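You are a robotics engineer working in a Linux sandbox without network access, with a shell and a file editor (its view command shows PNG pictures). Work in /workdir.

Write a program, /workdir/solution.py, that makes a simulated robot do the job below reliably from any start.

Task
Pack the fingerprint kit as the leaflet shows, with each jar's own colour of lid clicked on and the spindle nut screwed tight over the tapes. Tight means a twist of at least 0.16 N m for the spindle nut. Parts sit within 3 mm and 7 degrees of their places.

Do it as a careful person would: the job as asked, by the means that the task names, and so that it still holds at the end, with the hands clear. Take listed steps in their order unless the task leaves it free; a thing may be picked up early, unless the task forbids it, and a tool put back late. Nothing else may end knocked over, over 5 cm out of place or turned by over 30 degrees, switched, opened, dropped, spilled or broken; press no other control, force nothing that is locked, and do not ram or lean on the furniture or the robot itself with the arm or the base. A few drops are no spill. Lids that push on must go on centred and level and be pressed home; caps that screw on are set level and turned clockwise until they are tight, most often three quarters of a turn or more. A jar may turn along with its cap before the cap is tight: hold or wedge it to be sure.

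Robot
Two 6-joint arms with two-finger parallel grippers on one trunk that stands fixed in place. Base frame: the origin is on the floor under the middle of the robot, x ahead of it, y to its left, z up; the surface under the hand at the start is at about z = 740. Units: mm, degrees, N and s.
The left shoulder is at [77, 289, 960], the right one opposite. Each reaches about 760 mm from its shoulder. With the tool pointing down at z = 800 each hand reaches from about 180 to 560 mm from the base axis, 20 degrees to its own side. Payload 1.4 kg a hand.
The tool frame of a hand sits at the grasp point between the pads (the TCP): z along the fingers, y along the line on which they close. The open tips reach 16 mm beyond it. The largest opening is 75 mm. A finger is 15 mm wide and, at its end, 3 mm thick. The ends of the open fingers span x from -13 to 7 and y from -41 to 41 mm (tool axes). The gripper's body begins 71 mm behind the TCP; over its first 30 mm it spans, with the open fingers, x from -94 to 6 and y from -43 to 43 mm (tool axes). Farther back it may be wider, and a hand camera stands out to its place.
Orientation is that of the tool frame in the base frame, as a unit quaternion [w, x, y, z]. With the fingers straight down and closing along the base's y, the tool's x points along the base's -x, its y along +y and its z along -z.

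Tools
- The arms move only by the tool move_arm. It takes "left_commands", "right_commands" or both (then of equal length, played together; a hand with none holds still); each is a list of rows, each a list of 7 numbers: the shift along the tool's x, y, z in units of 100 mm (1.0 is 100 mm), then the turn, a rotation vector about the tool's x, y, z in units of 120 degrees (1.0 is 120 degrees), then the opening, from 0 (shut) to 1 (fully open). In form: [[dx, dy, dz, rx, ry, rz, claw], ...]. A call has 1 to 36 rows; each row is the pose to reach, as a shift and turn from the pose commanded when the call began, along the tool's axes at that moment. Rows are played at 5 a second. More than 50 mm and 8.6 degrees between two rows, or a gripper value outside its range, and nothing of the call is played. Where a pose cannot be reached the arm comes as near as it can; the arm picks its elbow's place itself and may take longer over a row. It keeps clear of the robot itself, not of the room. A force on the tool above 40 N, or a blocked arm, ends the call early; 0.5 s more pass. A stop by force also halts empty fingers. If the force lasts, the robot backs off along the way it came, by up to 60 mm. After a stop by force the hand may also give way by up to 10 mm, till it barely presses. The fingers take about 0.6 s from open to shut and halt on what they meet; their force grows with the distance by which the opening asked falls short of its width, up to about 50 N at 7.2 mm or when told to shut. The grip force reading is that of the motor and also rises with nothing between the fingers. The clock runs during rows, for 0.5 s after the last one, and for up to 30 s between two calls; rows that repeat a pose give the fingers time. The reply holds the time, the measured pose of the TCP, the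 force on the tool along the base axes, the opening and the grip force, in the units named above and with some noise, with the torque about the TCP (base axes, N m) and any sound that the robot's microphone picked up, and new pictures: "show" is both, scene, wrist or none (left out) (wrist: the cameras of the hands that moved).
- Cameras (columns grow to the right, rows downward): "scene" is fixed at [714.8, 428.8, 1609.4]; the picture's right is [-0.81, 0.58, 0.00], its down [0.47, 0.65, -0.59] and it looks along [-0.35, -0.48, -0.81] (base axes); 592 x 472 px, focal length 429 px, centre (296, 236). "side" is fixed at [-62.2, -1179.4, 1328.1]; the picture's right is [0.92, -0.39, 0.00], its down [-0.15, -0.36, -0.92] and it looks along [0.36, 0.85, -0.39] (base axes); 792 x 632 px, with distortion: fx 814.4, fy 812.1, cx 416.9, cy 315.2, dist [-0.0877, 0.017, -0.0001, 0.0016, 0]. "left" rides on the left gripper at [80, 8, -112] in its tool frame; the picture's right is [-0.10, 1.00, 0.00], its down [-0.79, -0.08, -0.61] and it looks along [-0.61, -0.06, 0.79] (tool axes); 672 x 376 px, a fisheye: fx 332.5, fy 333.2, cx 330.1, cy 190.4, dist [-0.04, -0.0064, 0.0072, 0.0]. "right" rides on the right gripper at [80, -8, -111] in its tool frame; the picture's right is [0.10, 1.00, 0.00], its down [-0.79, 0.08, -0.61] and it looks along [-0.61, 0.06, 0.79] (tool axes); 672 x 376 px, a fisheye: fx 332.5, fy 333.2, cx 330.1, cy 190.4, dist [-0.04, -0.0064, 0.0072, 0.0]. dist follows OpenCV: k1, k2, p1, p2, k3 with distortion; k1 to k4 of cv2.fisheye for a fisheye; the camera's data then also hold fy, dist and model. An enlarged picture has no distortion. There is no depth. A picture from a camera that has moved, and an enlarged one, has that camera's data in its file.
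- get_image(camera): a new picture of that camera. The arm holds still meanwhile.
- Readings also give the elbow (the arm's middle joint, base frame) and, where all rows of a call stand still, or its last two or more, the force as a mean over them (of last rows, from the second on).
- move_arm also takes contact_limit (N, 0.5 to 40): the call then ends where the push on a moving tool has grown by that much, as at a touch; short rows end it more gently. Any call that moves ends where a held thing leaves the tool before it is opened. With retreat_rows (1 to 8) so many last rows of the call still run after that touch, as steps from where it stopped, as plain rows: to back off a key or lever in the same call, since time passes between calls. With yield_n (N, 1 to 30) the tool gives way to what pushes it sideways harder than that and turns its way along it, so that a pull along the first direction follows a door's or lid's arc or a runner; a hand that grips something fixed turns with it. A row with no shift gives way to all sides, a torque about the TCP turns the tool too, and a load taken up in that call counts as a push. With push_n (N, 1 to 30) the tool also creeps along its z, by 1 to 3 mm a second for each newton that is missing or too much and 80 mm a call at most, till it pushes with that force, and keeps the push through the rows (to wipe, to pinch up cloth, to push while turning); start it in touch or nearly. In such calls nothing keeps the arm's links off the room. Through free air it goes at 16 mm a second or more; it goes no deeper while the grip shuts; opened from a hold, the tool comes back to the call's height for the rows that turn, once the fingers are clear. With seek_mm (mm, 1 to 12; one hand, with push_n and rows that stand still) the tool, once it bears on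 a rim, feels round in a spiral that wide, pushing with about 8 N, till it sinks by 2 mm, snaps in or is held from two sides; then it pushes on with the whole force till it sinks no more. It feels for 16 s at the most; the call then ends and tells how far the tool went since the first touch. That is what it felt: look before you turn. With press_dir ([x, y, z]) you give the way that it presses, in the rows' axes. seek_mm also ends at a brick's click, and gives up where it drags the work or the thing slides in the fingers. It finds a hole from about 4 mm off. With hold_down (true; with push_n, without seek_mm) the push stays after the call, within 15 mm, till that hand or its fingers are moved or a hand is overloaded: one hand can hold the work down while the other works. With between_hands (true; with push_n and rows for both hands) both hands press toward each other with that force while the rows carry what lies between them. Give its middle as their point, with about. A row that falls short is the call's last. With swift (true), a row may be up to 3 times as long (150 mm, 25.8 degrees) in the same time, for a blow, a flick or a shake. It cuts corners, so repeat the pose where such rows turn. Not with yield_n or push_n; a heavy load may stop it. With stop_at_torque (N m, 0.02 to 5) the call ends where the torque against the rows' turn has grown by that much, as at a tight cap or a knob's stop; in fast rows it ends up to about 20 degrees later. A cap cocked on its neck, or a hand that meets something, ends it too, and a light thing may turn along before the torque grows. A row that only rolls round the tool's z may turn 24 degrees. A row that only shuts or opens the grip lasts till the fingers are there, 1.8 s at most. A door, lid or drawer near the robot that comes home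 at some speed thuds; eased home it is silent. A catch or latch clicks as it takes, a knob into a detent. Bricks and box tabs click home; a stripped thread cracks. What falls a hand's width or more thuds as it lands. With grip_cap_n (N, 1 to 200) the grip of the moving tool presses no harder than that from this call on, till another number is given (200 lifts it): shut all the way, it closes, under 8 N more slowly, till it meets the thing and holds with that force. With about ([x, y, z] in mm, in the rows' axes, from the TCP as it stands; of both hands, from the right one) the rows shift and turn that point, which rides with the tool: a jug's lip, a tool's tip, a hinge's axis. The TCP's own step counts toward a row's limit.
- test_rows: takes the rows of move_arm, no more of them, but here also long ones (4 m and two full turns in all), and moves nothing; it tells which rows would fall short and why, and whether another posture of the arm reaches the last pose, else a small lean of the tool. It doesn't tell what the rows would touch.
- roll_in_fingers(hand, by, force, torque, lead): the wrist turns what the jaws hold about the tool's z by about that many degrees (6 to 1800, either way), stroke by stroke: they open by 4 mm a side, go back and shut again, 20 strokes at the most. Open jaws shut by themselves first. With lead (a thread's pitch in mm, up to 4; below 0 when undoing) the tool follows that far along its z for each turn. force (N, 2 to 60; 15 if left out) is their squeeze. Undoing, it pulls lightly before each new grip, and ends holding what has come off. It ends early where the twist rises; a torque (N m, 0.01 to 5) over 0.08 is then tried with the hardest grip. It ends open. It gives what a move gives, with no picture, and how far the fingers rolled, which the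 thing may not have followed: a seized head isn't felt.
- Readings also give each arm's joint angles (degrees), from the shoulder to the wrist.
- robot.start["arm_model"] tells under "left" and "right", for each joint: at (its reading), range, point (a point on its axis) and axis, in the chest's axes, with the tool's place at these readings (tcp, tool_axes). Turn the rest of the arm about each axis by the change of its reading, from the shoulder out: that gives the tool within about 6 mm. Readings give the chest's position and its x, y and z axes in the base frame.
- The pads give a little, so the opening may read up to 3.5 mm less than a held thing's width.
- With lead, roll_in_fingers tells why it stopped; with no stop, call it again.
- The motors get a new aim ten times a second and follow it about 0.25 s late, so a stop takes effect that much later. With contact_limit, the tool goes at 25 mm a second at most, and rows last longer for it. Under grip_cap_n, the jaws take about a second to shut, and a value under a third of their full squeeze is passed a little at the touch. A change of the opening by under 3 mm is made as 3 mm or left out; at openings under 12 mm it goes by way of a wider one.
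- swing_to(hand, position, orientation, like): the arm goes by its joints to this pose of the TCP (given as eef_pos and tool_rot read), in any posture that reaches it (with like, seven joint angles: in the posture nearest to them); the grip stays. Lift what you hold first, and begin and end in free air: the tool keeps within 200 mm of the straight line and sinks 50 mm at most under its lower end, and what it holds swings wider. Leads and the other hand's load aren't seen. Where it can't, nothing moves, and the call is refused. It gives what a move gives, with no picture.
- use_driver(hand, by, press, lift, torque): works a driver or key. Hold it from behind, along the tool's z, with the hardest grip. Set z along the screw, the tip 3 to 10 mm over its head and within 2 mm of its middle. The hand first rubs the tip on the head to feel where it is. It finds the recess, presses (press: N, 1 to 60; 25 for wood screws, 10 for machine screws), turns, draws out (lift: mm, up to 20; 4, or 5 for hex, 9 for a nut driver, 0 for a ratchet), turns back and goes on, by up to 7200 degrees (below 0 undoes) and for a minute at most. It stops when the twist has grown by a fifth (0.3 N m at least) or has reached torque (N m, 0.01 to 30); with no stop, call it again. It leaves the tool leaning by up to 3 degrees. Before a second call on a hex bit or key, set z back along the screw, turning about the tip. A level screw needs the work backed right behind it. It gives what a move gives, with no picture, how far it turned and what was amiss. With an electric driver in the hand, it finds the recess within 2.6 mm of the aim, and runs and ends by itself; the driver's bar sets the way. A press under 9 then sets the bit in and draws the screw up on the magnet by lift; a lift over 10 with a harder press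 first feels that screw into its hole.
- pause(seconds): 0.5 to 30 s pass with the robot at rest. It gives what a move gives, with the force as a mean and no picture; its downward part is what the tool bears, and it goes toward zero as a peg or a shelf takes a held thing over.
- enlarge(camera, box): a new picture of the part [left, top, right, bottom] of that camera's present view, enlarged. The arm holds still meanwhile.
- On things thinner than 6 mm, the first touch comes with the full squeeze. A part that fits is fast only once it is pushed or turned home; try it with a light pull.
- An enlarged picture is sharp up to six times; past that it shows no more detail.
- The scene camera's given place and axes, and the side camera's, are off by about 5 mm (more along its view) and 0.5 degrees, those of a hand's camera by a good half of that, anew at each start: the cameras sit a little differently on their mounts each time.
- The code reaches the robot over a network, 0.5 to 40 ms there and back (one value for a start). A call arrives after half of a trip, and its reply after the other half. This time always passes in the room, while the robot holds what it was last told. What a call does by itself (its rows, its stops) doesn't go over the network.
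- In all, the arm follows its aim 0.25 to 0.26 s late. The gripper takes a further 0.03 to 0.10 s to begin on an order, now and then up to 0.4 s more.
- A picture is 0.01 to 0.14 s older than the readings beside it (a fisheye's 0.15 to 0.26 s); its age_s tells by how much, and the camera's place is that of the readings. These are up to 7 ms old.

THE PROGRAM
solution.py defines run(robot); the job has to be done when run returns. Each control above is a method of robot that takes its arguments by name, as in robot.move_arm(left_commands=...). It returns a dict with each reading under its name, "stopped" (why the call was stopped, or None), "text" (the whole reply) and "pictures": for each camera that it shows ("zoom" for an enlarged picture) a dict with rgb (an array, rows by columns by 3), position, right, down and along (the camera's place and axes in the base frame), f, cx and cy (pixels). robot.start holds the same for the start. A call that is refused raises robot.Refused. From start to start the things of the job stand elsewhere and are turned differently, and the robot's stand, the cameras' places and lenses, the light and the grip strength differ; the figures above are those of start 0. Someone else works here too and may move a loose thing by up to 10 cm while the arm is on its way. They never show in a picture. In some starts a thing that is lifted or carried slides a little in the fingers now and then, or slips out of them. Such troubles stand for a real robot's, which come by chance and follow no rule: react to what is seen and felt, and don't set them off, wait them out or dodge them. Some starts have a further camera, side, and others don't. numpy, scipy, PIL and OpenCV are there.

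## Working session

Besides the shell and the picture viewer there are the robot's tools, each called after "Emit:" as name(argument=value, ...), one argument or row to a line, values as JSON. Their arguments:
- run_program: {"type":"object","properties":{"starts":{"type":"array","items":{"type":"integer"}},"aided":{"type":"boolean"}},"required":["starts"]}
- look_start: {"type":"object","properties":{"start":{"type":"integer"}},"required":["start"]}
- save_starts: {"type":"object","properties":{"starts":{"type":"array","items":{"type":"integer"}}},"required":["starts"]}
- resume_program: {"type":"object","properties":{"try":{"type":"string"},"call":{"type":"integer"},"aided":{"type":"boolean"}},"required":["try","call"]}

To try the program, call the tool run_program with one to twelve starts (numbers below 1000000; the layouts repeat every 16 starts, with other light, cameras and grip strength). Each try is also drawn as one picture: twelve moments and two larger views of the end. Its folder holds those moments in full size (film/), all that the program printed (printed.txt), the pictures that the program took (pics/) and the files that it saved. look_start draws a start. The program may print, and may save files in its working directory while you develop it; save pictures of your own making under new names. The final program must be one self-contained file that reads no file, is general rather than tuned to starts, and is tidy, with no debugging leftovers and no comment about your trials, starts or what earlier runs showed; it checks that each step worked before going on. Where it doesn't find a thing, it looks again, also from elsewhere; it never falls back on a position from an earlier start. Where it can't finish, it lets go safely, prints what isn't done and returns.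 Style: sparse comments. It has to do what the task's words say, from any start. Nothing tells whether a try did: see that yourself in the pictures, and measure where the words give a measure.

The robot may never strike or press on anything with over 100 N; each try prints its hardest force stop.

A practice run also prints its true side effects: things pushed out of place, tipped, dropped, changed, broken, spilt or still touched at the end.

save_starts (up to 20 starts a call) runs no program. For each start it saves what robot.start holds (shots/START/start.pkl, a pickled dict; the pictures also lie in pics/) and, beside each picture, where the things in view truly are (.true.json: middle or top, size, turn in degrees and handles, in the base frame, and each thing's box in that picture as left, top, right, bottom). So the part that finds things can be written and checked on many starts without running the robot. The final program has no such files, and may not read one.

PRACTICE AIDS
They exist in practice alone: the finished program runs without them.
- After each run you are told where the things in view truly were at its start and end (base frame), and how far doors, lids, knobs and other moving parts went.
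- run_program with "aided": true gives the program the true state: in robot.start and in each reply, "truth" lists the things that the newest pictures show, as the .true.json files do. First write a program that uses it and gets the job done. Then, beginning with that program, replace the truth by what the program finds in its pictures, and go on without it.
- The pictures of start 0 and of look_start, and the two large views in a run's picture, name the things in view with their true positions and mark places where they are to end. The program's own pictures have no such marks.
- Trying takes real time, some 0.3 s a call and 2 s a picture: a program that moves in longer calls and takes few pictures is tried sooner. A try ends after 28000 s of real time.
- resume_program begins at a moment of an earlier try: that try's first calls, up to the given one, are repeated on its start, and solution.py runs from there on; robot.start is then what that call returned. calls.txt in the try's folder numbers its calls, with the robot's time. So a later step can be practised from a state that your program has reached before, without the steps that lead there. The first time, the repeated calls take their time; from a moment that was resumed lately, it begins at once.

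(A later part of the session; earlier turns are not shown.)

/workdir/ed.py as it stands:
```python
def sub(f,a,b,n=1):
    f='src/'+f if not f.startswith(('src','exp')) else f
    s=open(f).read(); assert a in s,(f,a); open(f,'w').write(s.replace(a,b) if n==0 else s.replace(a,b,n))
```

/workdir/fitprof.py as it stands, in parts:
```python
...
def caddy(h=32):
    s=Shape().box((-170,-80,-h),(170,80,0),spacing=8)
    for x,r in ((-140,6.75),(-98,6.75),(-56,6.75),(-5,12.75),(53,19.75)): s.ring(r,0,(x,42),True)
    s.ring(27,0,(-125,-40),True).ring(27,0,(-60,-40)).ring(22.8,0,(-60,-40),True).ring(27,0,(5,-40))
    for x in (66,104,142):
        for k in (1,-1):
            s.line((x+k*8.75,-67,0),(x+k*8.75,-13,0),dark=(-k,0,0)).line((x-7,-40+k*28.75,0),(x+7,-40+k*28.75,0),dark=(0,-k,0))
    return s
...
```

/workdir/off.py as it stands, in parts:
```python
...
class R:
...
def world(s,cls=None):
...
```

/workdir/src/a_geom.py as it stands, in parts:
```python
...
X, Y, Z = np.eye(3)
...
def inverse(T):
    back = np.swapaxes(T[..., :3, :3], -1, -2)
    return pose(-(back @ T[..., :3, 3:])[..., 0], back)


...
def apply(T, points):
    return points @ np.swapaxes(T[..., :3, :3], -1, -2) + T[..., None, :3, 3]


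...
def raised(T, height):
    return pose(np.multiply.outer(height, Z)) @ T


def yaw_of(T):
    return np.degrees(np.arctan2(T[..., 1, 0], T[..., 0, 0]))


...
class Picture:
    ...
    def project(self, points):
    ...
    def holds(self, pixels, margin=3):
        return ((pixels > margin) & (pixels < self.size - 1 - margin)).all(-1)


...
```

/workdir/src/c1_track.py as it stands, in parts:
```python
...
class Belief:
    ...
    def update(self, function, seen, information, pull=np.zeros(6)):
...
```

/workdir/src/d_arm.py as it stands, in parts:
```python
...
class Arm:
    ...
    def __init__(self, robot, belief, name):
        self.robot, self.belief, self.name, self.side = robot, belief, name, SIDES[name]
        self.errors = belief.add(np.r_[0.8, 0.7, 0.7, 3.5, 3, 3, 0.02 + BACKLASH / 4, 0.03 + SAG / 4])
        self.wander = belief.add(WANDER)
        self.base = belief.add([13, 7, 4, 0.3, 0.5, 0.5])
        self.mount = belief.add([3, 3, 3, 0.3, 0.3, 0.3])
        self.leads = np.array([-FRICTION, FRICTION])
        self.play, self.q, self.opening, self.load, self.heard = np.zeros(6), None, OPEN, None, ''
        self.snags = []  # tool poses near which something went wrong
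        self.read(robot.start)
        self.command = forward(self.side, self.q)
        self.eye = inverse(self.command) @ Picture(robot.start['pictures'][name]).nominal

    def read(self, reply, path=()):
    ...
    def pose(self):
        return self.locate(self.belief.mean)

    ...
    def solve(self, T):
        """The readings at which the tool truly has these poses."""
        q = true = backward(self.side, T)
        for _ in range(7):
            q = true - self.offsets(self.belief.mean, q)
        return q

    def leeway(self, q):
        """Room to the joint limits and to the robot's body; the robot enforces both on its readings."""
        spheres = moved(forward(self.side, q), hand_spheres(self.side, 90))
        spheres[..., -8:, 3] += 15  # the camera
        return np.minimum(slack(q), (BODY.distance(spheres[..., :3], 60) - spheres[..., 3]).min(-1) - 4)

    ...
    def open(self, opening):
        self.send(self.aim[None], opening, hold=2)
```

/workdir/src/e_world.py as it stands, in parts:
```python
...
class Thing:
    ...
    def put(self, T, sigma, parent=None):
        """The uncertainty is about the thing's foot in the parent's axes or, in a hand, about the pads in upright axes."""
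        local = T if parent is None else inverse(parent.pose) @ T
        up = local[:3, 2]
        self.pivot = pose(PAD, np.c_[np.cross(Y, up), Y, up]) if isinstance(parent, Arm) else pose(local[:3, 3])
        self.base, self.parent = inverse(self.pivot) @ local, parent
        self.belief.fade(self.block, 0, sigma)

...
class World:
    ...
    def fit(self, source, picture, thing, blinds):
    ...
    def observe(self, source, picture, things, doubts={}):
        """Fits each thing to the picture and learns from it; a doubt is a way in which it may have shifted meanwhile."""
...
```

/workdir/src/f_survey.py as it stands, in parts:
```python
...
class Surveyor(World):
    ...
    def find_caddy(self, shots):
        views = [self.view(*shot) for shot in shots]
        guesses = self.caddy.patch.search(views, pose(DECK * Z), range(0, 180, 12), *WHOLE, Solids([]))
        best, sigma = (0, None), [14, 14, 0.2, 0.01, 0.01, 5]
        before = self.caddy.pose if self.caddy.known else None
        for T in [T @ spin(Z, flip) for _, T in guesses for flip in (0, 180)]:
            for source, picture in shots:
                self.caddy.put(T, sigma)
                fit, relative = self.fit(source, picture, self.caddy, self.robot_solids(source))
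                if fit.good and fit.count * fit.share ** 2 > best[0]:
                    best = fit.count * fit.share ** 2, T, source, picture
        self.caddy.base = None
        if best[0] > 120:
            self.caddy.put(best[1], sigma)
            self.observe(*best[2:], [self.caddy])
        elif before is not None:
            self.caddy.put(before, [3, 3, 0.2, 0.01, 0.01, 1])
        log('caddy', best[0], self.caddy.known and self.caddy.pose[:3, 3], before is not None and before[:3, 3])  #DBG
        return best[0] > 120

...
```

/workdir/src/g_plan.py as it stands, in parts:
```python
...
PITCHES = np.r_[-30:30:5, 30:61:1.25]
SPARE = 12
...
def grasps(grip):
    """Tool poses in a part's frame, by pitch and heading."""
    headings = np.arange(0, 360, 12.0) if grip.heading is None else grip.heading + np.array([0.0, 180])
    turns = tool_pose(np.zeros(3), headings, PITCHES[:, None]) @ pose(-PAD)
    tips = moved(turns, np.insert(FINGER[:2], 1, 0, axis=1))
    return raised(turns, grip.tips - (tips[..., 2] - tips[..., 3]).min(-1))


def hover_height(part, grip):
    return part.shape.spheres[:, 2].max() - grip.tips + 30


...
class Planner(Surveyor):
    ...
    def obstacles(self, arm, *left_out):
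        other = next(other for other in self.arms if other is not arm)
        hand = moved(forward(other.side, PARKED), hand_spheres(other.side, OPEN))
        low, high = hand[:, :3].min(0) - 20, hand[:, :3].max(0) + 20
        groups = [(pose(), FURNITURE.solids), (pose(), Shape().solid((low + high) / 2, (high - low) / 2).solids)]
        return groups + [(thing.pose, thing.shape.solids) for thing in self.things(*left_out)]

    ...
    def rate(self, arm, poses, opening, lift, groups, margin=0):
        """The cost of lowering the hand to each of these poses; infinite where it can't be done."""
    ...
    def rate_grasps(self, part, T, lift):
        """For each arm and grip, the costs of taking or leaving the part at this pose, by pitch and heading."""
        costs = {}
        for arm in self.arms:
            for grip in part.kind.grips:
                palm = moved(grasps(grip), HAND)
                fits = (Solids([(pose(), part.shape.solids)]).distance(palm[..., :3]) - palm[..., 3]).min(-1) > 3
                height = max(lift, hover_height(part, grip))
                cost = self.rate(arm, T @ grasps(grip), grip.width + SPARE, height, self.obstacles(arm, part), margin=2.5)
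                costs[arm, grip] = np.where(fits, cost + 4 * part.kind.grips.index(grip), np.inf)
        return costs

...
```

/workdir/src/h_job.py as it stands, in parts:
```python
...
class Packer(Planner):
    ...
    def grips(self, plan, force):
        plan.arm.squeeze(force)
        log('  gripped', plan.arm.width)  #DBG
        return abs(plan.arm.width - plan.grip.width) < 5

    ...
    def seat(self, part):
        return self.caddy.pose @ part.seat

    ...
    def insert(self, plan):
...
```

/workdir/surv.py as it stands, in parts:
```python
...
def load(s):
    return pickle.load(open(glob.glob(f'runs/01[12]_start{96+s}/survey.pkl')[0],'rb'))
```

```bash
cd /workdir && cat pt.sh && ./pt.sh 043_start136 'black jar' -v | cut -c1-220 | head -150
```

```text
#!/bin/bash
# pt.sh run_start 'part' [-v] : the log of one part
f=runs/$1/log.txt
if [ "$3" = -v ]; then
awk -v p="===== $2" -v n="$2" 'index($0,"=====")==1{on=index($0,p)==1} on && (substr($0,1,6)!="      " || index($0,n) || index($0," caddy "))' $f | grep -v "joints allow\|REPLY {.stops so\|^direct" | cut -c1-140
else awk -v p="===== $2" 'index($0,"=====")==1{on=index($0,p)==1} on' $f | grep -v "joints allow\|^      \|REPLY {'stops so\|^direct\|^   shot\|^found\|travel" | cut -c1-150; fi
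===== black jar 0.63
      scene caddy ok share 0.77 n 441 of 576 sur 0.80 [10.12  1.9  -0.5  -0.14  0.07  0.69]
      side caddy ok share 0.91 n 632 of 695 sur 0.32 [ 0.11  1.79  1.56 -0.05  0.04  0.63]
      scene caddy ok share 0.87 n 501 of 576 sur 0.88 [ 9.76  1.92 -0.65 -0.12  0.11  0.71]
      scene caddy ok share 0.94 n 544 of 576 sur 0.87 [ 9.55  1.9  -0.87 -0.07  0.11  0.73]
      side caddy ok share 0.93 n 607 of 654 sur 0.30 [-0.32  1.5   0.54 -0.01  0.1   0.59]
      side caddy ok share 0.94 n 549 of 588 sur 0.41 [-0.52  1.35  0.19 -0.05  0.13  0.58]
      scene caddy NO share 0.30 n 175 of 592 sur 0.92 [-10.47  -1.83  -0.35   0.19  -0.11   0.68]
      side caddy NO share 0.26 n 182 of 695 sur 1.87 [-5.28 -2.8   8.7  -0.22 -0.56  0.59]
      scene caddy NO share 0.30 n 175 of 592 sur 0.90 [-9.56 -1.97 -0.95  0.12 -0.12  0.75]
      scene caddy NO share 0.29 n 171 of 592 sur 0.91 [-9.55 -1.87 -1.05  0.04 -0.12  0.77]
      side caddy NO share 0.24 n 153 of 640 sur 2.06 [-6.52 -3.14 10.57 -0.05 -0.63  0.31]
      side caddy NO share 0.26 n 159 of 622 sur 0.33 [ 0.3  -1.54  1.09  0.09 -0.    0.57]
      scene caddy ok share 0.78 n 452 of 615 sur 4.53 [70.3  10.32 -1.85 -0.09  0.06  2.21]
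      side caddy ok share 0.92 n 639 of 695 sur 3.74 [62.68  9.75  3.25 -0.03 -0.32  2.18]
      scene caddy ok share 0.88 n 508 of 615 sur 4.63 [70.68 10.15 -1.45 -0.1   0.12  2.22]
      scene caddy ok share 0.95 n 545 of 615 sur 4.64 [70.91 10.01 -1.37 -0.06  0.12  2.24]
      side caddy ok share 0.93 n 609 of 613 sur 3.90 [62.11  9.36  1.69  0.06 -0.08  2.1 ]
      side caddy ok share 0.94 n 549 of 684 sur 3.89 [61.95  9.23  1.5   0.01 -0.09  2.1 ]
      scene caddy NO share 0.22 n 132 of 610 sur 0.40 [ 1.74 -2.43  0.2   0.11 -0.09  0.38]
      side caddy NO share 0.30 n 208 of 695 sur 3.59 [-62.36  -9.73   2.47  -0.06   0.44   2.17]
      scene caddy NO share 0.23 n 135 of 610 sur 1.73 [ 8.27 -4.67 -3.39 -0.45  0.33  5.09]
      scene caddy NO share 0.21 n 119 of 610 sur 0.91 [ 6.92 -7.52 -2.85 -0.12  0.17  2.16]
      side caddy NO share 0.21 n 132 of 587 sur 3.76 [-67.14  -9.59   2.18  -0.12   0.61   2.17]
      side caddy NO share 0.18 n 125 of 684 sur 1.00 [13.43 -7.03  4.57 -0.06 -0.39  1.98]
      scene caddy NO share 0.22 n 138 of 650 sur 3.34 [-16.51  -7.58  35.78   0.21   1.54   1.56]
      side caddy NO share 0.28 n 189 of 673 sur 3.25 [-64.46   5.46   2.76   0.16   0.89  -1.03]
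      scene caddy NO share 0.22 n 136 of 650 sur 2.80 [-19.92  -6.35  31.24   0.01   1.22   1.2 ]
      scene caddy NO share 0.24 n 155 of 611 sur 2.30 [-27.68  -1.28  18.32   0.52   0.34  -0.62]
      side caddy NO share 0.23 n 157 of 673 sur 3.55 [-68.52   5.14   0.95   0.08   0.73  -1.02]
      side caddy NO share 0.37 n 116 of 311 sur 0.67 [-7.35  4.11  0.46  0.13 -0.06 -0.81]
      scene caddy NO share 0.29 n 172 of 634 sur 3.07 [17.55  6.57 33.08  0.07 -1.41 -0.26]
      side caddy NO share 0.20 n 132 of 664 sur 0.42 [-1.01 -4.49  2.04 -0.04 -0.03 -0.82]
      scene caddy NO share 0.29 n 176 of 634 sur 2.73 [22.45  5.25 30.71 -0.37 -1.15 -0.16]
      scene caddy NO share 0.26 n 155 of 606 sur 2.73 [25.61  4.93 29.26 -0.58 -0.91 -0.41]
      side caddy NO share 0.17 n 114 of 664 sur 0.45 [ 6.09 -4.27  1.61 -0.06 -0.15 -0.9 ]
      side caddy NO share 0.25 n 93 of 370 sur 0.81 [ 1.65 -3.74 -0.92  0.22 -0.06 -0.96]
      scene caddy NO share 0.19 n 117 of 581 sur 3.41 [ 20.58  29.09 -52.66   1.28  -0.71   5.73]
      side caddy NO share 0.16 n 74 of 519 sur 2.52 [  9.96  48.42 -11.03   0.57  -0.14  -0.09]
      scene caddy NO share 0.20 n 122 of 575 sur 3.57 [ 17.01  15.97 -53.74   1.42  -0.57   8.19]
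      scene caddy NO share 0.14 n 85 of 581 sur 2.78 [ 33.79  11.49 -38.04   0.85  -0.62   5.93]
      side caddy NO share 0.11 n 50 of 519 sur 2.41 [  3.82  44.19 -17.55   0.76  -0.17   3.57]
      scene caddy NO share 0.22 n 139 of 585 sur 2.58 [-35.38  -0.24 -35.11  -0.66   0.79  -3.07]
      side caddy NO share 0.14 n 55 of 405 sur 2.36 [-11.46 -44.21 -11.81  -0.6    0.16  -2.61]
      scene caddy NO share 0.21 n 129 of 496 sur 2.40 [-39.81   1.22 -30.85  -0.62   0.56   1.65]
      scene caddy NO share 0.20 n 125 of 585 sur 2.50 [-41.14 -14.01 -27.32  -0.57   0.6   -2.37]
      side caddy NO share 0.10 n 39 of 405 sur 3.36 [ -3.97 -51.95 -17.3   -0.84   0.19 -10.55]
      side caddy ok share 0.92 n 639 of 695 sur 3.74 [62.68  9.75  3.25 -0.03 -0.32  2.18]
   shot 1 t 8.40
caddy 540.17 [334.91 -70.15 774.  ] False
      scene caddy ok share 0.78 n 447 of 561 sur 2.71 [27.25  0.14 -1.63 -0.11  0.06  0.13]
   shot 2 t 8.40
      side caddy ok share 0.91 n 633 of 695 sur 0.26 [ 0.01  0.    0.   -0.04  0.02 -0.01]
   shot 3 t 8.40
      scene caddy ok share 0.87 n 493 of 564 sur 0.73 [ 0.27 -0.13  0.26 -0.01  0.05  0.01]
   shot 4 t 8.40
      scene caddy ok share 0.95 n 537 of 564 sur 0.71 [ 0.17 -0.11  0.12  0.03  0.01  0.01]
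   shot 5 t 8.40
      side caddy ok share 0.93 n 605 of 654 sur 1.41 [-0.28 -0.18 -0.76  0.01  0.09 -0.04]
   shot 6 t 8.40
      side caddy ok share 0.95 n 555 of 584 sur 1.28 [-0.15 -0.09 -0.32 -0.05  0.04 -0.01]
   shot 7 t 8.40
      left caddy ok share 0.82 n 557 of 675 sur 3.11 [  2.88 -34.64   3.91  -5.23   1.9    3.38]
   shot 8 t 33.00
      left caddy ok share 0.90 n 457 of 498 sur 1.99 [ 2.53  4.61 -0.57  0.42 -0.06  0.15]
   shot 9 t 35.70
      left caddy ok share 1.00 n 365 of 365 sur 1.66 [-0.34  1.28  0.1   0.03  0.04 -0.23]
   shot 10 t 38.50
      left caddy ok share 0.94 n 331 of 352 sur 3.14 [ 2.71  1.74 -0.27  0.27 -0.28 -0.14]
   shot 11 t 42.30
   shot 12 t 48.70
      left caddy NO share 0.83 n 59 of 61 sur 1.46 [ 1.   -1.3  -1.31 -0.16 -0.07  0.03]
   shot 13 t 52.00
   shot 14 t 55.70
      left caddy ok share 0.79 n 210 of 234 sur 2.46 [ 2.35 -2.88 -2.64 -0.33 -0.29  0.14]
   shot 15 t 59.60
      right caddy ok share 0.94 n 588 of 618 sur 0.65 [10.72 -0.29  7.03 -0.15 -1.76  0.57]
   shot 16 t 66.20
      right caddy ok share 0.94 n 602 of 642 sur 1.63 [-0.75 -1.44  0.77  0.02 -0.25 -0.19]
   shot 17 t 69.00
      right caddy ok share 0.93 n 250 of 265 sur 1.55 [ 1.33 -0.36  0.2  -0.06 -0.05  0.08]
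   shot 18 t 71.80
      right caddy ok share 0.94 n 527 of 569 sur 1.77 [-0.47  1.52  0.23  0.27 -0.01  0.02]
   shot 19 t 75.60
      right caddy ok share 1.00 n 103 of 104 sur 0.91 [ 0.62 -0.02  0.15  0.06 -0.11 -0.06]
   shot 20 t 81.90
      right caddy ok share 0.79 n 130 of 164 sur 0.78 [ 0.41  0.45  0.53  0.01 -0.06  0.03]
   shot 21 t 85.30
      right caddy ok share 0.88 n 131 of 150 sur 1.04 [ 0.15  0.49  0.31 -0.04  0.03  0.1 ]
   shot 22 t 89.00
      right caddy ok share 0.90 n 423 of 470 sur 0.39 [ 0.01  0.3  -0.2  -0.    0.02  0.03]
   shot 23 t 93.00
leaflet 0.63 [ 618.12 -195.88  743.  ] 0.00
   shot 24 t 96.30
   shot 25 t 96.30
   shot 26 t 96.30
   shot 27 t 96.30
   shot 28 t 96.30
   shot 29 t 96.30
leaflet [ 613.17 -194.77  744.23] -2.85
gone ['black jar', 'white jar', 'red jar', 'black lid', 'white lid', 'red lid', 'white cards', 'black cards', 'ink box', 'lower tape', 'uppe
found black jar 0.62 [362.5  480.17] 0.00 next [0.45 0.56]
found white jar 0.67 [547.   357.17] 0.00 next [0.44 0.59]
found red jar 0.78 [225.83 229.04] 0.00 next [0.   0.62]
found black lid 0.75 [577.47 182.67] 0.00 next [0.47 0.58]
found white lid 0.70 [237.73 307.73] 0.00 next [0.44 0.55]
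found red lid 0.81 [280.67 412.27] 0.00 next [0.   0.59]
found ink box 0.77 [ 500.83 -292.83] 97.00 next [0. 0.]
found lower tape 0.67 [533.5 -66.5] 0.00 next [0.   0.64]
found upper tape 0.64 [ 297.25 -383.75] 0.00 next [0.   0.67]
found spindle nut 0.72 [ 242.5 -491. ] 0.00 next [0.49 0.78]
found torch 0.52 [ 412.37 -440.83] 0.00 next [0. 0.]
found loupe 0.49 [ 197.  -325.5] 0.00 next [0. 0.]
found outer brush 0.47 [436. 309.] 0.00 next [0.   0.53]
found inner brush 0.53 [403. 211.] 0.00 next [0.   0.47]
found wand 0.53 [421.5 261. ] 0.00 next []
found white cards 0.58 [ 505.17 -340.5 ] 95.00 next [0. 0.]
found black cards 0.62 [ 509.5  -388.17] 88.00 next [0. 0.]
      scene caddy ok share 0.76 n 360 of 475 sur 0.18 [ 0.02  0.01  0.01 -0.    0.    0.  ]
      scene black jar ok share 0.70 n 125 of 179 sur 0.44 [-1.3   0.41 -0.19 -0.01  0.02  0.02]
   shot 30 t 96.30
      side caddy ok share 0.91 n 632 of 695 sur 0.29 [ 0.02  0.01  0.02 -0.   -0.    0.  ]
   shot 31 t 96.30
      scene caddy ok share 0.88 n 420 of 476 sur 0.23 [ 0.01  0.    0.02 -0.    0.   -0.  ]
      scene black jar ok share 0.70 n 125 of 179 sur 0.47 [ 0.02 -0.1  -0.03 -0.    0.01 -0.  ]
   shot 32 t 96.30
      scene caddy ok share 0.97 n 460 of 476 sur 0.31 [-0.01 -0.01 -0.01  0.    0.    0.  ]
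   shot 33 t 96.30
      side caddy ok share 0.93 n 605 of 654 sur 0.28 [-0.01 -0.01 -0.04  0.01 -0.   -0.  ]
   shot 34 t 96.30
      side caddy ok share 0.96 n 558 of 584 sur 0.52 [-0.02 -0.02 -0.04 -0.   -0.   -0.  ]
   shot 35 t 96.30
plan black jar 9.91 left Grip(width=42, tips=25, heading=None) pitch 25.00 heading 36.00 site None q [-33.54  18.15 133.97  -2.68  90.53   5
  travel left [358.34 475.31 832.75] via 0.00 832.75 800.00 room 2.09
      left black jar ok share 0.61 n 104 of 171 sur 1.39 [ 0.17  1.68  0.72  0.18 -0.06  0.  ]
   shot 36 t 113.80
    lower [-0.8  -0.49  0.34] dq [ 0.08  2.61  2.12 -5.12  0.    0.  ] err [ 0.06  0.16 -0.08 -0.21 -0.02 -0.01]
      left black jar ok share 0.63 n 104 of 166 sur 2.56 [ 0.11 -0.71  0.05 -0.08  0.01 -0.01]
   shot 37 t 115.70
    lower [-0.34 -0.46 -0.69] dq [ 0.03  5.6   2.26 -7.9   0.    0.  ] err [ 0.15 -0.09 -0.08  0.09  0.08  0.1 ]
  off [ 0.77 -0.22  0.4  -0.27  0.07  0.05]
  gripped 41.00
      left black jar ok share 0.62 n 82 of 135 sur 0.54 [ 0.25  0.01  0.04 -0.23  0.15  0.  ]
    DOUBT black jar left share 0.62 0.78 merit 14.52 14.72 [ 1.2   0.51 -0.29  0.84 -2.05 -0.  ]
   shot 38 t 121.30
  in hand [ 1.61  0.8   0.6   0.79 -1.99 -0.23] 41.00
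FAILURE black jar its place is out of reach
      scene caddy ok share 0.80 n 181 of 226 sur 0.16 [ 0.01 -0.    0.01  0.   -0.    0.  ]
   shot 39 t 127.00
FAILURE black jar its place is out of reach
```

```bash
cd /workdir && ./pt.sh 043_start136 'black jar' -v | cut -c1-220 | sed -n 150,260p; ls runs/043_start136 | grep -v "^[sdh][0-9]" ; grep -i "caddy" runs/043_start136/*.txt | grep -v "^runs/043_start136/log" | head
```

```text
FAILURE black jar its place is out of reach
      scene caddy ok share 0.80 n 225 of 280 sur 0.10 [ 0.02 -0.    0.01  0.   -0.   -0.  ]
   shot 40 t 132.80
  bring 1 2.77 -17.78 [-37.86  22.05 125.79  12.88  71.12 -50.35]
  travel left [357.3  479.93 807.39] via 0.00 832.39 800.00 room 1.20
      left caddy ok share 0.79 n 282 of 356 sur 0.82 [-0.28 -0.24  0.76 -0.03  0.1  -0.  ]
      left black jar ok share 0.75 n 102 of 136 sur 0.58 [ 0.05  0.03  0.02  0.09 -0.17 -0.  ]
   shot 41 t 138.10
      left caddy ok share 0.78 n 269 of 346 sur 2.30 [ 0.2   1.87  0.15  0.07  0.01 -0.16]
      left black jar ok share 0.72 n 96 of 133 sur 0.34 [-0.01  0.01  0.05  0.03 -0.04  0.  ]
   shot 42 t 140.50
      left caddy ok share 0.76 n 282 of 370 sur 2.10 [-0.13 -2.   -0.36 -0.18 -0.01  0.11]
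      left black jar ok share 0.63 n 108 of 171 sur 1.06 [-0.45 -0.74 -0.44 -0.78 -0.26  0.05]
   shot 43 t 146.30
plan black jar 10.73 left Grip(width=42, tips=25, heading=None) pitch 25.00 heading -18.40 site None q [-38.95  21.51 126.94  11.99  68.64 -
  travel left [355.47 478.02 832.77] via 0.00 831.70 800.00 room 1.65
      left caddy ok share 0.77 n 298 of 388 sur 1.43 [-0.1   1.    0.47  0.09  0.04 -0.06]
      left black jar ok share 0.61 n 104 of 171 sur 0.48 [ 0.46  0.54  0.09  0.03 -0.01 -0.01]
   shot 44 t 150.70
    lower [ 1.44 -1.22 -0.55] dq [-0.25  2.92  1.66 -4.61  0.    0.  ] err [-0.01 -0.29  0.09 -0.06  0.54  0.63]
      left caddy ok share 0.79 n 298 of 378 sur 0.74 [ 0.15  0.43 -0.2   0.03 -0.02 -0.03]
      left black jar ok share 0.63 n 105 of 166 sur 0.67 [ 0.12  0.18  0.14  0.03 -0.01 -0.02]
   shot 45 t 152.70
    lower [-0.17 -0.67 -0.13] dq [-0.39  4.64  2.48 -7.15  0.    0.  ] err [-0.06 -0.01 -0.01 -0.13  0.01  0.06]
  off [ 0.   -0.66  0.14  0.15  0.04  0.16]
  gripped 41.00
      left caddy ok share 0.79 n 300 of 376 sur 1.82 [ 0.15 -1.49 -0.82 -0.12 -0.08  0.1 ]
      left black jar ok share 0.61 n 83 of 135 sur 0.62 [ 0.07 -0.15  0.33 -0.19 -0.22  0.  ]
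   shot 46 t 158.40
  in hand [-0.15 -0.3   0.54 -0.21 -0.18  0.23] 41.00
  bring 1 6.54 -50.43 [53.85 58.04 59.91 30.95 90.5   6.71]
  travel left [ 404.94 -147.    841.36] via 0.00 911.71 280.00 room 1.03
      left caddy ok share 1.00 n 125 of 142 sur 6.86 [ 5.16  5.78 -1.81  0.32 -0.68 -0.38]
    DOUBT caddy left share 1.00 1.00 merit 6.91 20.27 [ 5.24  5.76 -1.36  0.39 -0.85 -0.38]
      left black jar ok share 0.54 n 68 of 124 sur 0.67 [ 0.07  0.07 -0.1  -0.02  0.11  0.  ]
    DOUBT black jar left share 0.54 0.72 merit 11.03 11.35 [ 0.95  0.66 -0.43  1.36 -1.79 -0.  ]
   shot 47 t 167.80
  align [-7.91 -2.68 50.32] 3.16 +- [0.21 0.16 0.22 0.2  0.21 0.75] force [-6.5  9.5 -0.9]
    lower [-1.9   1.2  -0.78] dq [-0.02  3.38 -3.83  3.57  0.    0.  ] err [-0.06  0.28 -0.52  0.25  0.14  0.08]
      left caddy ok share 1.00 n 154 of 155 sur 4.42 [ 1.34  1.5  -0.73  0.08 -0.14 -0.1 ]
    DOUBT caddy left share 1.00 1.00 merit 24.06 28.31 [ 1.37  1.45 -0.68  0.13 -0.16 -0.13]
      left black jar ok share 0.64 n 87 of 135 sur 0.29 [ 0.01  0.01  0.    0.06 -0.05  0.  ]
   shot 48 t 170.00
  align [ 0.55 -0.4  35.33] 0.11 +- [0.2  0.15 0.2  0.18 0.19 0.75] force [-7.  10.9 -1.2]
    lower [-1.19  2.47 -3.36] dq [ 0.1   0.34  1.77 -2.11  0.    0.  ] err [-0.1  -0.32  0.04 -0.09 -0.11 -0.08]
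    lower [-1.98  2.9  -1.69] dq [ 0.01 -0.23  2.34 -2.43  0.    0.  ] err [-0.04  0.6  -1.31  0.58 -0.04  0.1 ]
    lower [-1.12  0.65  1.31] dq [-0.01 -0.13  2.11 -2.19  0.    0.  ] err [ 0.11  0.01  0.41 -0.49  0.14  0.04]
  entered [-1.45  2.03 -0.53] 17.50 force 2.40
  entered [-1.77  2.68 -0.68] 8 force -1.70
      left caddy ok share 1.00 n 145 of 158 sur 4.63 [ 3.48  2.41 -0.47  0.22 -0.55 -0.1 ]
    DOUBT caddy left share 1.00 1.00 merit 20.82 25.85 [ 3.53  2.48 -0.24  0.23 -0.63 -0.07]
      left black jar ok share 0.61 n 82 of 113 sur 3.37 [ 1.66  1.14  2.58 -0.14 -0.1  -0.02]
    DOUBT black jar left share 0.61 0.62 merit 10.71 12.44 [ 2.21  1.39  2.37  0.03 -0.57 -0.  ]
   shot 49 t 186.80
  seated True False [0.59 0.02 1.16] 0.26 caddy [322.72 -48.08 774.15]
calls.txt
film
film.png
fits.pkl
log.txt
pics
printed.txt
solution.py
```

```bash
cd /workdir && ls shots | head -40; python3 - <<'E'
import json,glob
for f in sorted(glob.glob('shots/8/pics/*scene*.true.json')+glob.glob('shots/8/*scene*.true.json')):
    d=json.load(open(f))
    items=d if isinstance(d,list) else d.get('things',d)
    for t in items:
        print({k:v for k,v in t.items() if k!='box'}) if 'caddy' in json.dumps(t) or 'jar' in json.dumps(t) else 0
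E
grep "^caddy" runs/04[013]_start*/log.txt
```

```text
0
1
10
1000
11
12
123456
13
14
15
16
17
18
19
2
20
21
22
23
24
25
26
27
28
29
3
30
31
4
5
5001
6
7
77777
8
9
{'name': 'kit caddy', 'centre': [321.0, -46.0, 788.0], 'size': [340.0, 160.0, 96.0], 'yaw': 112.0, 'tilt': 0, 'foot_top_z': [740.0, 836.0]}
{'name': 'powder jar', 'centre': [360.0, 482.0, 763.0], 'size': [42.0, 42.0, 46.0], 'yaw': -57.0, 'tilt': 0, 'foot_top_z': [740.0, 786.0]}
{'name': 'powder jar', 'centre': [543.0, 358.0, 763.0], 'size': [42.0, 42.0, 46.0], 'yaw': 111.0, 'tilt': 0, 'foot_top_z': [740.0, 786.0]}
{'name': 'powder jar', 'centre': [222.0, 236.0, 763.0], 'size': [42.0, 42.0, 46.0], 'yaw': -94.0, 'tilt': 0, 'foot_top_z': [740.0, 786.0]}
{'name': 'jar lid', 'centre': [571.0, 187.0, 747.0], 'size': [44.0, 44.0, 15.0], 'yaw': -119.0, 'tilt': 0, 'foot_top_z': [740.0, 755.0]}
{'name': 'jar lid', 'centre': [237.0, 309.0, 747.0], 'size': [44.0, 44.0, 15.0], 'yaw': 154.0, 'tilt': 0, 'foot_top_z': [740.0, 755.0]}
runs/040_start120/log.txt:caddy 582.02 [325.04 -44.23 774.  ] False
runs/040_start121/log.txt:caddy 498.80 [356.62 -11.98 774.  ] False
runs/040_start122/log.txt:caddy 608.15 [424.66  95.38 774.  ] False
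runs/040_start123/log.txt:caddy 536.02 [374.28  45.62 774.  ] False
runs/040_start124/log.txt:caddy 500.60 [ 492.91 -112.35  774.  ] False
runs/040_start125/log.txt:caddy 583.01 [533.4   56.49 774.  ] False
runs/040_start126/log.txt:caddy 549.10 [409.2  -70.64 774.  ] False
runs/040_start127/log.txt:caddy 571.19 [389.44 -48.31 774.  ] False
runs/041_start128/log.txt:caddy 580.88 [385.71 -35.65 774.  ] False
runs/041_start129/log.txt:caddy 624.27 [484.1   28.16 774.  ] False
runs/041_start130/log.txt:caddy 566.58 [481.35 -87.47 774.  ] False
runs/041_start131/log.txt:caddy 553.42 [361.7  -81.93 774.  ] False
runs/041_start132/log.txt:caddy 550.24 [445.08 -52.57 774.  ] False
runs/041_start133/log.txt:caddy 605.61 [557.    2.3 774. ] False
runs/041_start134/log.txt:caddy 603.39 [378.31 -15.83 774.  ] False
runs/041_start135/log.txt:caddy 575.15 [ 377.51 -106.63  774.  ] False
runs/043_start136/log.txt:caddy 540.17 [334.91 -70.15 774.  ] False
runs/043_start137/log.txt:caddy 480.40 [353.22 -23.53 774.  ] False
runs/043_start138/log.txt:caddy 622.47 [420.87 103.38 774.  ] False
runs/043_start139/log.txt:caddy 532.74 [367.    42.29 774.  ] False
runs/043_start140/log.txt:caddy 0 False False
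runs/043_start140/log.txt:caddy 339.13 [ 507.56 -110.35  774.  ] False
runs/043_start141/log.txt:caddy 587.26 [526.99  60.   774.  ] False
runs/043_start142/log.txt:caddy 595.21 [407.1  -65.76 774.  ] False
runs/043_start143/log.txt:caddy 573.85 [385.65 -59.5  774.  ] False
```

```bash
cd /workdir && cat ed.py && cat off.py | head -60 && cat offl.py | head -40 && cat st.py | head -40
```

```text
def sub(f,a,b,n=1):
    f='src/'+f if not f.startswith(('src','exp')) else f
    s=open(f).read(); assert a in s,(f,a); open(f,'w').write(s.replace(a,b) if n==0 else s.replace(a,b,n))
import sys,os
from surv import *
from h_job import *
import a_geom,time
class R:
    def __init__(s,n): s.start=pickle.load(open(f'shots/{n}/start.pkl','rb'))
class Cam:
    def __init__(s,v):s.T=v['T'];s.name=v['src']
    def camera(s,x,p):return s.T+0*x[...,:1,None]
World.save=lambda *a:0
import e_world,f_survey,g_plan,h_job
for m in (e_world,f_survey,g_plan,h_job): m.log=lambda *a:0
def world(s,cls=None):
    w=(cls or Packer)(R(s));d=load(s);t=d['truth'][0]
    w.caddy.put(pose([*t['centre'][:2],DECK])@spin(Z,t['yaw']),[.1]*6)
    for a in w.arms:a.q=PARKED.copy()
    f=f'v/world{s}.pkl'
    if not os.path.exists(f):
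        V=[View(Picture(v['data']),v['T'],Solids([(pose(),FURNITURE.solids[1:]),(v['tool'],finger_shape(v['width']).solids)] if v['tool'] is not None else w.robot_solids(None))) for v in d['views'] if v['tag']!='start']
        w.find_all(V,[(Cam(v),Picture(v['data'])) for v in d['views'] if v['src'] in('scene','side')]);pickle.dump(({t.name:t.pose for t in w.things()},w.tabletop),open(f,'wb'))
    P,w.tabletop=pickle.load(open(f,'rb'))
    for t in [*w.parts.values(),*w.racks,w.leaflet]:
        if t.name in P:t.put(P[t.name],[.1]*6)
        else: print('missing',t.name)
    key={'jar':'jar','lid':'lid','cards':'card','box':'ink','tape':'tape','torch':'torch','loupe':'loupe','brush':'brush','wand':'wand'}
    for p in w.parts.values():
        if p.known and p.name not in('red lid','spindle nut'):
            k=p.name.split()[-1];e=min(norm(np.array(t['centre'][:2])-p.pose[:2,3]) for t in d['truth'] if key[k] in t['name'] and (k!='jar' or 'lid' not in t['name']))
            if e>7: print(s,'BAD',p.name,e)
    return w
if __name__=='__main__':
  for s in map(int,sys.argv[1:]):
    w=world(s);t0=time.time();line=''
    for p in w.parts.values():
        line+=' '+''.join(x[0] if i==0 and ' ' in p.name else x[:3] for i,x in enumerate(p.name.split()))+':'
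        try:
          for k in range(3):
            pl=w.plan(p);line+='%s%.0f/%.0f'%(pl.arm.name[0].upper(),np.degrees(np.arcsin(-pl.grasp[2,0])),pl.cost)
            if pl.site is None:break
            p.put(pl.site,[.1]*6);line+='>'
        except Failure as e: line+='FAIL'
        p.put(w.caddy.pose@p.seat,[.1]*6)
    print(s,line,'%.0fs'%(time.time()-t0))
import sys; sys.path.insert(0,'/workdir/src')
from h_job import *
import a_geom, e_world, d_arm, f_survey, g_plan, h_job, json, glob
from PIL import Image
def plog(*a): print(*['%.2f' % v if isinstance(v, (float, np.floating)) else v for v in a])
def verbose(on=True):
    for m in (a_geom, e_world, d_arm, f_survey, g_plan, h_job): m.log = plog if on else (lambda *a: 0)
class R:
    class Refused(Exception): pass
    def __init__(s, n): s.start = pickle.load(open(f'/workdir/shots/{n}/start.pkl', 'rb'))
def load_pic(f):
    d = json.load(open(f[:-4] + '.json')); d['rgb'] = np.array(Image.open(f).convert('RGB')); return Picture(d)
def pics(run): return sorted(glob.glob(f'/workdir/runs/{run}/pics/*.png'))
def world(run, dump, cls=None):
    r = R(0); side = any('side' in f for f in pics(run))
    if not side: r.start['pictures'].pop('side')
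    w = (cls or Packer)(r); w.args = w.restore(f'/workdir/runs/{run}/{dump}')
    World.save = lambda s, source, picture: cv2.imwrite('/workdir/v/o.png', picture.drawn) if hasattr(picture, 'drawn') else 0
    verbose(); return w
import sys,re,glob
# st.py run : one line per part and start
for d in sorted(glob.glob('runs/%s_start*'%sys.argv[1]),key=lambda s:int(s.split('start')[1])):
    if len(sys.argv)>2 and d.split('start')[1] not in sys.argv[2:]: continue
    print('##',d[5:]);cur=None;out=[]
    for l in open(d+'/log.txt'):
        if l.startswith('====='):
            cur=[' '.join(l.split()[1:-1])];out.append(cur)
        elif cur is None: continue
        elif l.startswith('plan'):
            m=re.search(r'([\d.]+) (left|right) Grip\(width=([\d.]+).*pitch (-?\d+)',l);cur.append('%s%s/%.0f%s%s'%(m[2][0].upper(),m[4],float(m[1]),'e' if m[3]=='56' else '','' if 'site None' in l else '>'))
        elif l.startswith('  RIM'): cur.append('RIM')
        elif 'NOT SEEN' in l: cur.append('ns')
        elif 'since the first touch' in l: cur.append('seek')
        elif l.startswith('FAILURE'): cur.append('F(%s)'%l.split(cur[0])[1].strip()[:24])
        elif l.startswith('strokes'): cur.append('strokes '+' '.join(l.split()[i] for i in (2,4,-1)))
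        elif 'snap' in l and 'REPLY' in l: cur.append('snap')
        elif 'REPLY' in l and 'stopped' not in l and 'heard' not in l: pass
        elif 'REPLY' in l: cur.append('<%s>'%re.sub(r'stopped in row \d+ \(\w+ hand\): ','',l.split("': '")[1])[:26] if "': '" in l else '<?>')
    for c in out:
        r=[]
        for x in c[1:]:
            if r and r[-1][0]==x: r[-1][1]+=1
            else: r.append([x,1])
        s=' '.join(x+('*%d'%n if n>1 else '') for x,n in r)
        if len(r)>1+('lid' in c[0]) or '-a' in sys.argv: print('  ',c[0]+':',s[:330])
```

```bash
cd /workdir && python3 - <<'E'
from ed import sub
sub('f_survey.py',"""        best, sigma = (0, None), [14, 14, 0.2, 0.01, 0.01, 5]
        before = self.caddy.pose if self.caddy.known else None
""","""        best, before = (0, None), self.caddy.pose if self.caddy.known else None
""")
sub('f_survey.py',"""                self.caddy.put(T, sigma)
                fit, relative""","""                self.caddy.put(T, [14, 14, 0.2, 0.01, 0.01, 5])
                fit, relative""")
sub('f_survey.py',"best = fit.count * fit.share ** 2, T, source, picture","best = fit.count * fit.share ** 2, T, fit, relative")
sub('f_survey.py',"""            self.caddy.put(best[1], sigma)
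            self.observe(*best[2:], [self.caddy])
""","""            _, T, fit, relative = best
            self.caddy.put(T, [100, 100, 0.2, 0.01, 0.01, 30])
            self.belief.update(relative, fit.pose, fit.information, fit.pull)
""")
sub('d_arm.py',"""        self.eye = inverse(self.command) @ Picture(robot.start['pictures'][name]).nominal
""","""        self.picture = Picture(robot.start['pictures'][name])
        self.eye = inverse(self.command) @ self.picture.nominal
""")
sub('g_plan.py',"""                height = max(lift, hover_height(part, grip))
""","""                in_view = arm.picture.holds(arm.picture.project(apply(inverse(grasps(grip) @ arm.eye), -10 * Z[None])[..., 0, :]))
                height = max(lift, hover_height(part, grip))
""")
sub('g_plan.py',"cost + 4 * part.kind.grips.index(grip), np.inf)","cost + 4 * part.kind.grips.index(grip) + 3 * ~in_view, np.inf)")
E
python3 - <<'E'
import sys; sys.path.insert(0,'/workdir')
from offl import *
w=Packer(R(0)); arm=w.arms[0]
for name in ['black jar','black lid','white cards','lower tape','spindle nut','torch','loupe','outer brush','wand']:
    part=w.parts[name]
    for grip in part.kind.grips:
        v=arm.picture.holds(arm.picture.project(apply(inverse(grasps(grip) @ arm.eye), -10 * Z[None])[..., 0, :]))
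        print(name,grip,PITCHES[v[:,0]].min(),PITCHES[v[:,0]].max())
E
(python3 off.py 0 1 2 3 4 5 6 7 > v/off_a.txt 2>&1 &  python3 off.py 8 9 10 11 12 13 14 15 > v/off_b.txt 2>&1; wait); cat v/off_a.txt v/off_b.txt
```

```text
black jar Grip(width=42, tips=25, heading=None) -30.0 60.0
black lid Grip(width=44.8, tips=2.5, heading=None) -30.0 60.0
white cards Grip(width=56, tips=44, heading=0) -30.0 60.0
white cards Grip(width=16, tips=42, heading=90) -30.0 60.0
lower tape Grip(width=54, tips=5, heading=None) -30.0 60.0
spindle nut Grip(width=36, tips=4, heading=None) -30.0 60.0
spindle nut Grip(width=36, tips=9, heading=None) -30.0 60.0
torch Grip(width=28.8, tips=64, heading=None) -30.0 53.75
loupe Grip(width=35, tips=29, heading=None) -30.0 60.0
outer brush Grip(width=24, tips=112, heading=None) -30.0 25.0
wand Grip(width=15.8, tips=80, heading=None) -30.0 40.0
0  bjar:L-0/8 wjar:L-5/8 rjar:L15/8 blid:L-0/9 wlid:L5/10 rlid:L20/11 wcar:R5/2 bcar:R10/3 ibox:R20/4 ltap:R25/8 utap:R25/7 snut:L25/6 tor:R15/2 lou:R10/2 obru:L-0/0 ibru:L-0/0 wan:L-5/0 37s
1  bjar:L33/11 wjar:L20/9 rjar:L-5/8 blid:L41/16 wlid:L20/11 rlid:L10/10 wcar:R30/14 bcar:R30/14 ibox:R31/15 ltap:R5/5 utap:R-5/3 snut:R10/5 tor:R20/3 lou:R5/1 obru:L49/16 ibru:L42/14 wan:L33/6 32s
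2  bjar:L-5/7 wjar:L-10/8 rjar:R-0/7 blid:L38/14 wlid:L15/10 rlid:R38/14 wcar:R-10/3 bcar:R-5/4 ibox:R-5/3 ltap:R35/8 utap:R10/3 snut:R10/5 tor:R25/4 lou:R10/3 obru:L25/3 ibru:L30/11 wan:L36/8 32s
3  bjar:L-10/7 wjar:L-5/8 rjar:L-5/8 blid:L-5/10 wlid:L-5/9 rlid:R-5/9 wcar:R-5/2 bcar:R-5/2 ibox:R-0/3 ltap:R5/5 utap:R-10/3 snut:R34/8 tor:R-5/0 lou:R-5/2 obru:L5/0 ibru:L-0/1 wan:L-5/1 36s
4  bjar:R-5/8 wjar:L31/11 rjar:L-20/9 blid:R5/9 wlid:L33/13 rlid:R15/10 wcar:R25/7 bcar:R31/9 ibox:R38/12 ltap:R15/6 utap:R15/4 snut:R15/5 tor:R-0/1 lou:R10/2 obru:L42/14 ibru:L35/12 wan:L25/4 34s
5  bjar:R53/16 wjar:L42/14 rjar:L42/14 blid:L51/20 wlid:R33/13 rlid:L36/14 wcar:R51/21 bcar:R5/24>L30/14 ibox:R-5/23>L25/13 ltap:R41/9 utap:L15/4 snut:R51/15 tor:R25/4 lou:R33/7 obru:L46/15 ibru:L40/13 wan:L34/6 36s
6  bjar:L-5/8 wjar:L-5/8 rjar:L-5/7 blid:L-30/16 wlid:L-5/9 rlid:FAIL wcar:R-5/1 bcar:R-5/2 ibox:R-5/1 ltap:R-20/6 utap:R-10/3 snut:R-5/4 tor:R-5/1 lou:R15/3 obru:L-0/0 ibru:L-0/0 wan:L-5/1 37s
7  bjar:L40/13 wjar:L30/11 rjar:L-10/9 blid:R10/10 wlid:L30/13 rlid:L35/13 wcar:R-0/1 bcar:R5/2 ibox:R20/4 ltap:R-5/5 utap:R-0/3 snut:R5/4 tor:R34/6 lou:R10/2 obru:L41/13 ibru:L33/11 wan:L25/4 31s
8  bjar:L30/10 wjar:L15/8 rjar:L-0/8 blid:L25/12 wlid:L-5/11 rlid:L-0/9 wcar:R-5/1 bcar:R-0/1 ibox:R5/2 ltap:R5/5 utap:R-10/4 snut:R-5/4 tor:R-10/0 lou:R-5/6 obru:L33/11 ibru:L25/4 wan:L-5/2 34s
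9  bjar:L31/11 wjar:L33/11 rjar:L-5/7 blid:L-10/9 wlid:L-5/9 rlid:L44/16 wcar:R-5/3 bcar:R-5/3 ibox:R-0/3 ltap:R-5/5 utap:R-5/3 snut:R25/6 tor:R-5/1 lou:R31/6 obru:L25/4 ibru:L20/3 wan:L20/3 33s
10  bjar:L-5/8 wjar:L-5/8 rjar:L-5/8 blid:L15/10 wlid:L10/10 rlid:L20/11 wcar:R20/6 bcar:R15/4 ibox:R10/3 ltap:R-5/5 utap:R-0/3 snut:L-5/4 tor:L15/2 lou:R5/2 obru:L30/11 ibru:L25/3 wan:L-5/1 33s
11  bjar:R5/8 wjar:L10/8 rjar:L-5/8 blid:L20/12 wlid:L10/9 rlid:L-5/9 wcar:R25/6 bcar:R33/9 ibox:R40/11 ltap:R-20/8 utap:R25/6 snut:R-20/8 tor:R-0/2 lou:R10/2 obru:L-10/2 ibru:L-5/1 wan:L-10/1 34s
12  bjar:L40/13 wjar:L20/9 rjar:L30/10 blid:L15/10 wlid:L20/11 rlid:R15/10 wcar:R-5/2 bcar:R-0/2 ibox:R-0/2 ltap:R15/6 utap:R15/4 snut:R15/5 tor:R-15/3 lou:R15/3 obru:L36/12 ibru:L38/13 wan:L40/15 28s
13  bjar:L-5/8 wjar:L-5/8 rjar:L-5/8 blid:L53/19 wlid:L10/9 rlid:L41/16 wcar:R20/5 bcar:R15/4 ibox:R5/3 ltap:R25/6 utap:R25/5 snut:L42/29 tor:R42/8 lou:R31/7 obru:L30/10 ibru:L-30/9 wan:L36/6 42s
14  bjar:L20/9 wjar:L-5/7 rjar:L-5/8 blid:L-5/9 wlid:L34/13 rlid:L10/10 wcar:R-5/1 bcar:R-0/2 ibox:R-5/2 ltap:R-5/5 utap:R-5/3 snut:R-5/4 tor:R25/4 lou:R15/3 obru:L10/1 ibru:L15/1 wan:L15/2 32s
15  bjar:L-5/8 wjar:L-5/8 rjar:L42/13 blid:L20/11 wlid:L-5/9 rlid:R-5/9 wcar:R-5/1 bcar:R5/2 ibox:R-5/2 ltap:R10/5 utap:R-5/3 snut:L-10/25>R-5/4 tor:R-0/1 lou:R-0/2 obru:L5/0 ibru:L10/1 wan:L-5/1 45s
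```

```bash
cd /workdir && grep -h "found red lid\|plan red lid" runs/04*_start134/log.txt runs/03*_start118/log.txt; python3 - <<'E'
import pickle,numpy as np
np.set_printoptions(suppress=True,precision=1)
P,_=pickle.load(open('v/world6.pkl','rb'))
for k,T in P.items(): print(k,T[:3,3])
E
ls -la v/world6.pkl
```

```text
found red lid 0.87 [211.6 -43.2] 0.00 next [0.   0.72]
plan red lid 10.22 right Grip(width=44.8, tips=2.5, heading=None) pitch -10.00 heading 12.00 site None q [ 53.03  36.18 113.55  33.94  83.31  39.75]
found red lid 0.86 [211.6  -45.07] 0.00
caddy [379. -19. 774.]
black jar [190.  162.4 740. ]
white jar [283.9 271.8 740. ]
red jar [393.3 442.6 740. ]
black lid [202.3 296.5 740. ]
white lid [536.4 184.5 740. ]
red lid [209.7 -45.1 740. ]
white cards [ 466.2 -297.2  748. ]
black cards [ 440.2 -344.8  748. ]
ink box [ 492.2 -256.   748. ]
lower tape [ 200.5 -260.   740. ]
upper tape [ 229.8 -154.2  740. ]
spindle nut [ 319. -323.  740.]
torch [ 303.  -457.5  740. ]
loupe [ 521.6 -110.2  740. ]
outer brush [369. 231. 746.]
inner brush [375. 336. 746.]
wand [374.  283.5 746. ]
brush rack [372.7 283.5 740. ]
card rack [ 466.2 -299.3  740. ]
leaflet [ 584.7 -251.3  743.6]
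-rw-r--r-- 1 agent agent 8151 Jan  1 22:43 v/world6.pkl
```

```bash
cd /workdir && grep -n "=====\|   shot" runs/041_start134/log.txt | grep -B1 "red lid" ; ls runs/041_start134/d*.pkl; cat > t38.py <<'E'
from off import *
w=world(6)
for p in w.parts.values():
    if p.name=='red lid': break
    p.put(w.caddy.pose@p.seat,[.1]*6)
src=w.rate_grasps(p,p.pose,0); seat=w.rate_grasps(p,w.caddy.pose@p.seat,p.kind.entry+25)
for k in src:
    print(k[0].name,'source',PITCHES[np.isfinite(src[k]).any(1)],np.isfinite(src[k]).sum(),'seat',PITCHES[np.isfinite(seat[k]).any(1)])
    arm,grip=k
    T=(p.pose@grasps(grip)).reshape(-1,4,4)
    lw=np.minimum(arm.leeway(arm.solve(T)),arm.leeway(arm.solve(raised(T,hover_height(p,grip))))).reshape(len(PITCHES),-1)
    print('best leeway by pitch',np.round(lw.max(1),1)[:14])
    for m in (2.5,1,0):
        c=w.rate(arm,p.pose@grasps(grip),grip.width+SPARE,hover_height(p,grip),w.obstacles(arm,p),margin=m); print(m,np.isfinite(c).sum(),c.min())
print(yaw_of(w.caddy.pose), (inverse(w.caddy.pose)@p.pose)[:3,3])
E
python3 t38.py
```

```text
1151:   shot 136 t 548.00
1153:===== red lid 105.14
runs/041_start134/d036.pkl
runs/041_start134/d071.pkl
runs/041_start134/d077.pkl
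runs/041_start134/d083.pkl
runs/041_start134/d115.pkl
runs/041_start134/d116.pkl
runs/041_start134/d130.pkl
runs/041_start134/d136.pkl
runs/041_start134/d142.pkl
runs/041_start134/d148.pkl
runs/041_start134/d154.pkl
runs/041_start134/d160.pkl
runs/041_start134/d163.pkl
runs/041_start134/d164.pkl
runs/041_start134/d165.pkl
runs/041_start134/d175.pkl
runs/041_start134/d181.pkl
runs/041_start134/d200.pkl
runs/041_start134/d206.pkl
runs/041_start134/d212.pkl
runs/041_start134/d218.pkl
runs/041_start134/d229.pkl
left source [] 0 seat [-30.   -25.   -20.   -15.   -10.    -5.     0.     5.    10.    15.    20.    25.    30.    31.25  32.5   33.75  35.    36.25  37.5   38.75  40.    41.25  42.5   43.75  45.    46.25  47.5   48.75
  50.    51.25  52.5   53.75  55.    56.25  57.5   58.75  60.  ]
best leeway by pitch [ 21.2  13.9   9.3   2.6  -2.6  -9.  -15.3 -21.6 -23.5 -24.8 -24.  -17.   -8.6  -8.1]
2.5 0 inf
1 7 14.949122371968954
0 7 14.949122371968954
right source [] 0 seat [-30.   -25.   -20.   -15.   -10.    -5.     0.     5.    10.    15.    20.    25.    30.    31.25  32.5   33.75  35.    36.25  37.5   38.75  40.    41.25  42.5   43.75  45.    46.25  47.5   48.75
  50.    51.25  52.5   53.75  55.    56.25  57.5   58.75  60.  ]
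best leeway by pitch [ 22.3  15.2   9.1   2.2  -3.5 -10.1 -15.4 -21.4 -23.4 -24.  -24.2 -16.8 -15.6 -16.5]
2.5 0 inf
1 2 15.053352594681261
0 7 15.053352594681261
-86.0 [  14.2  -170.67  -34.  ]
```

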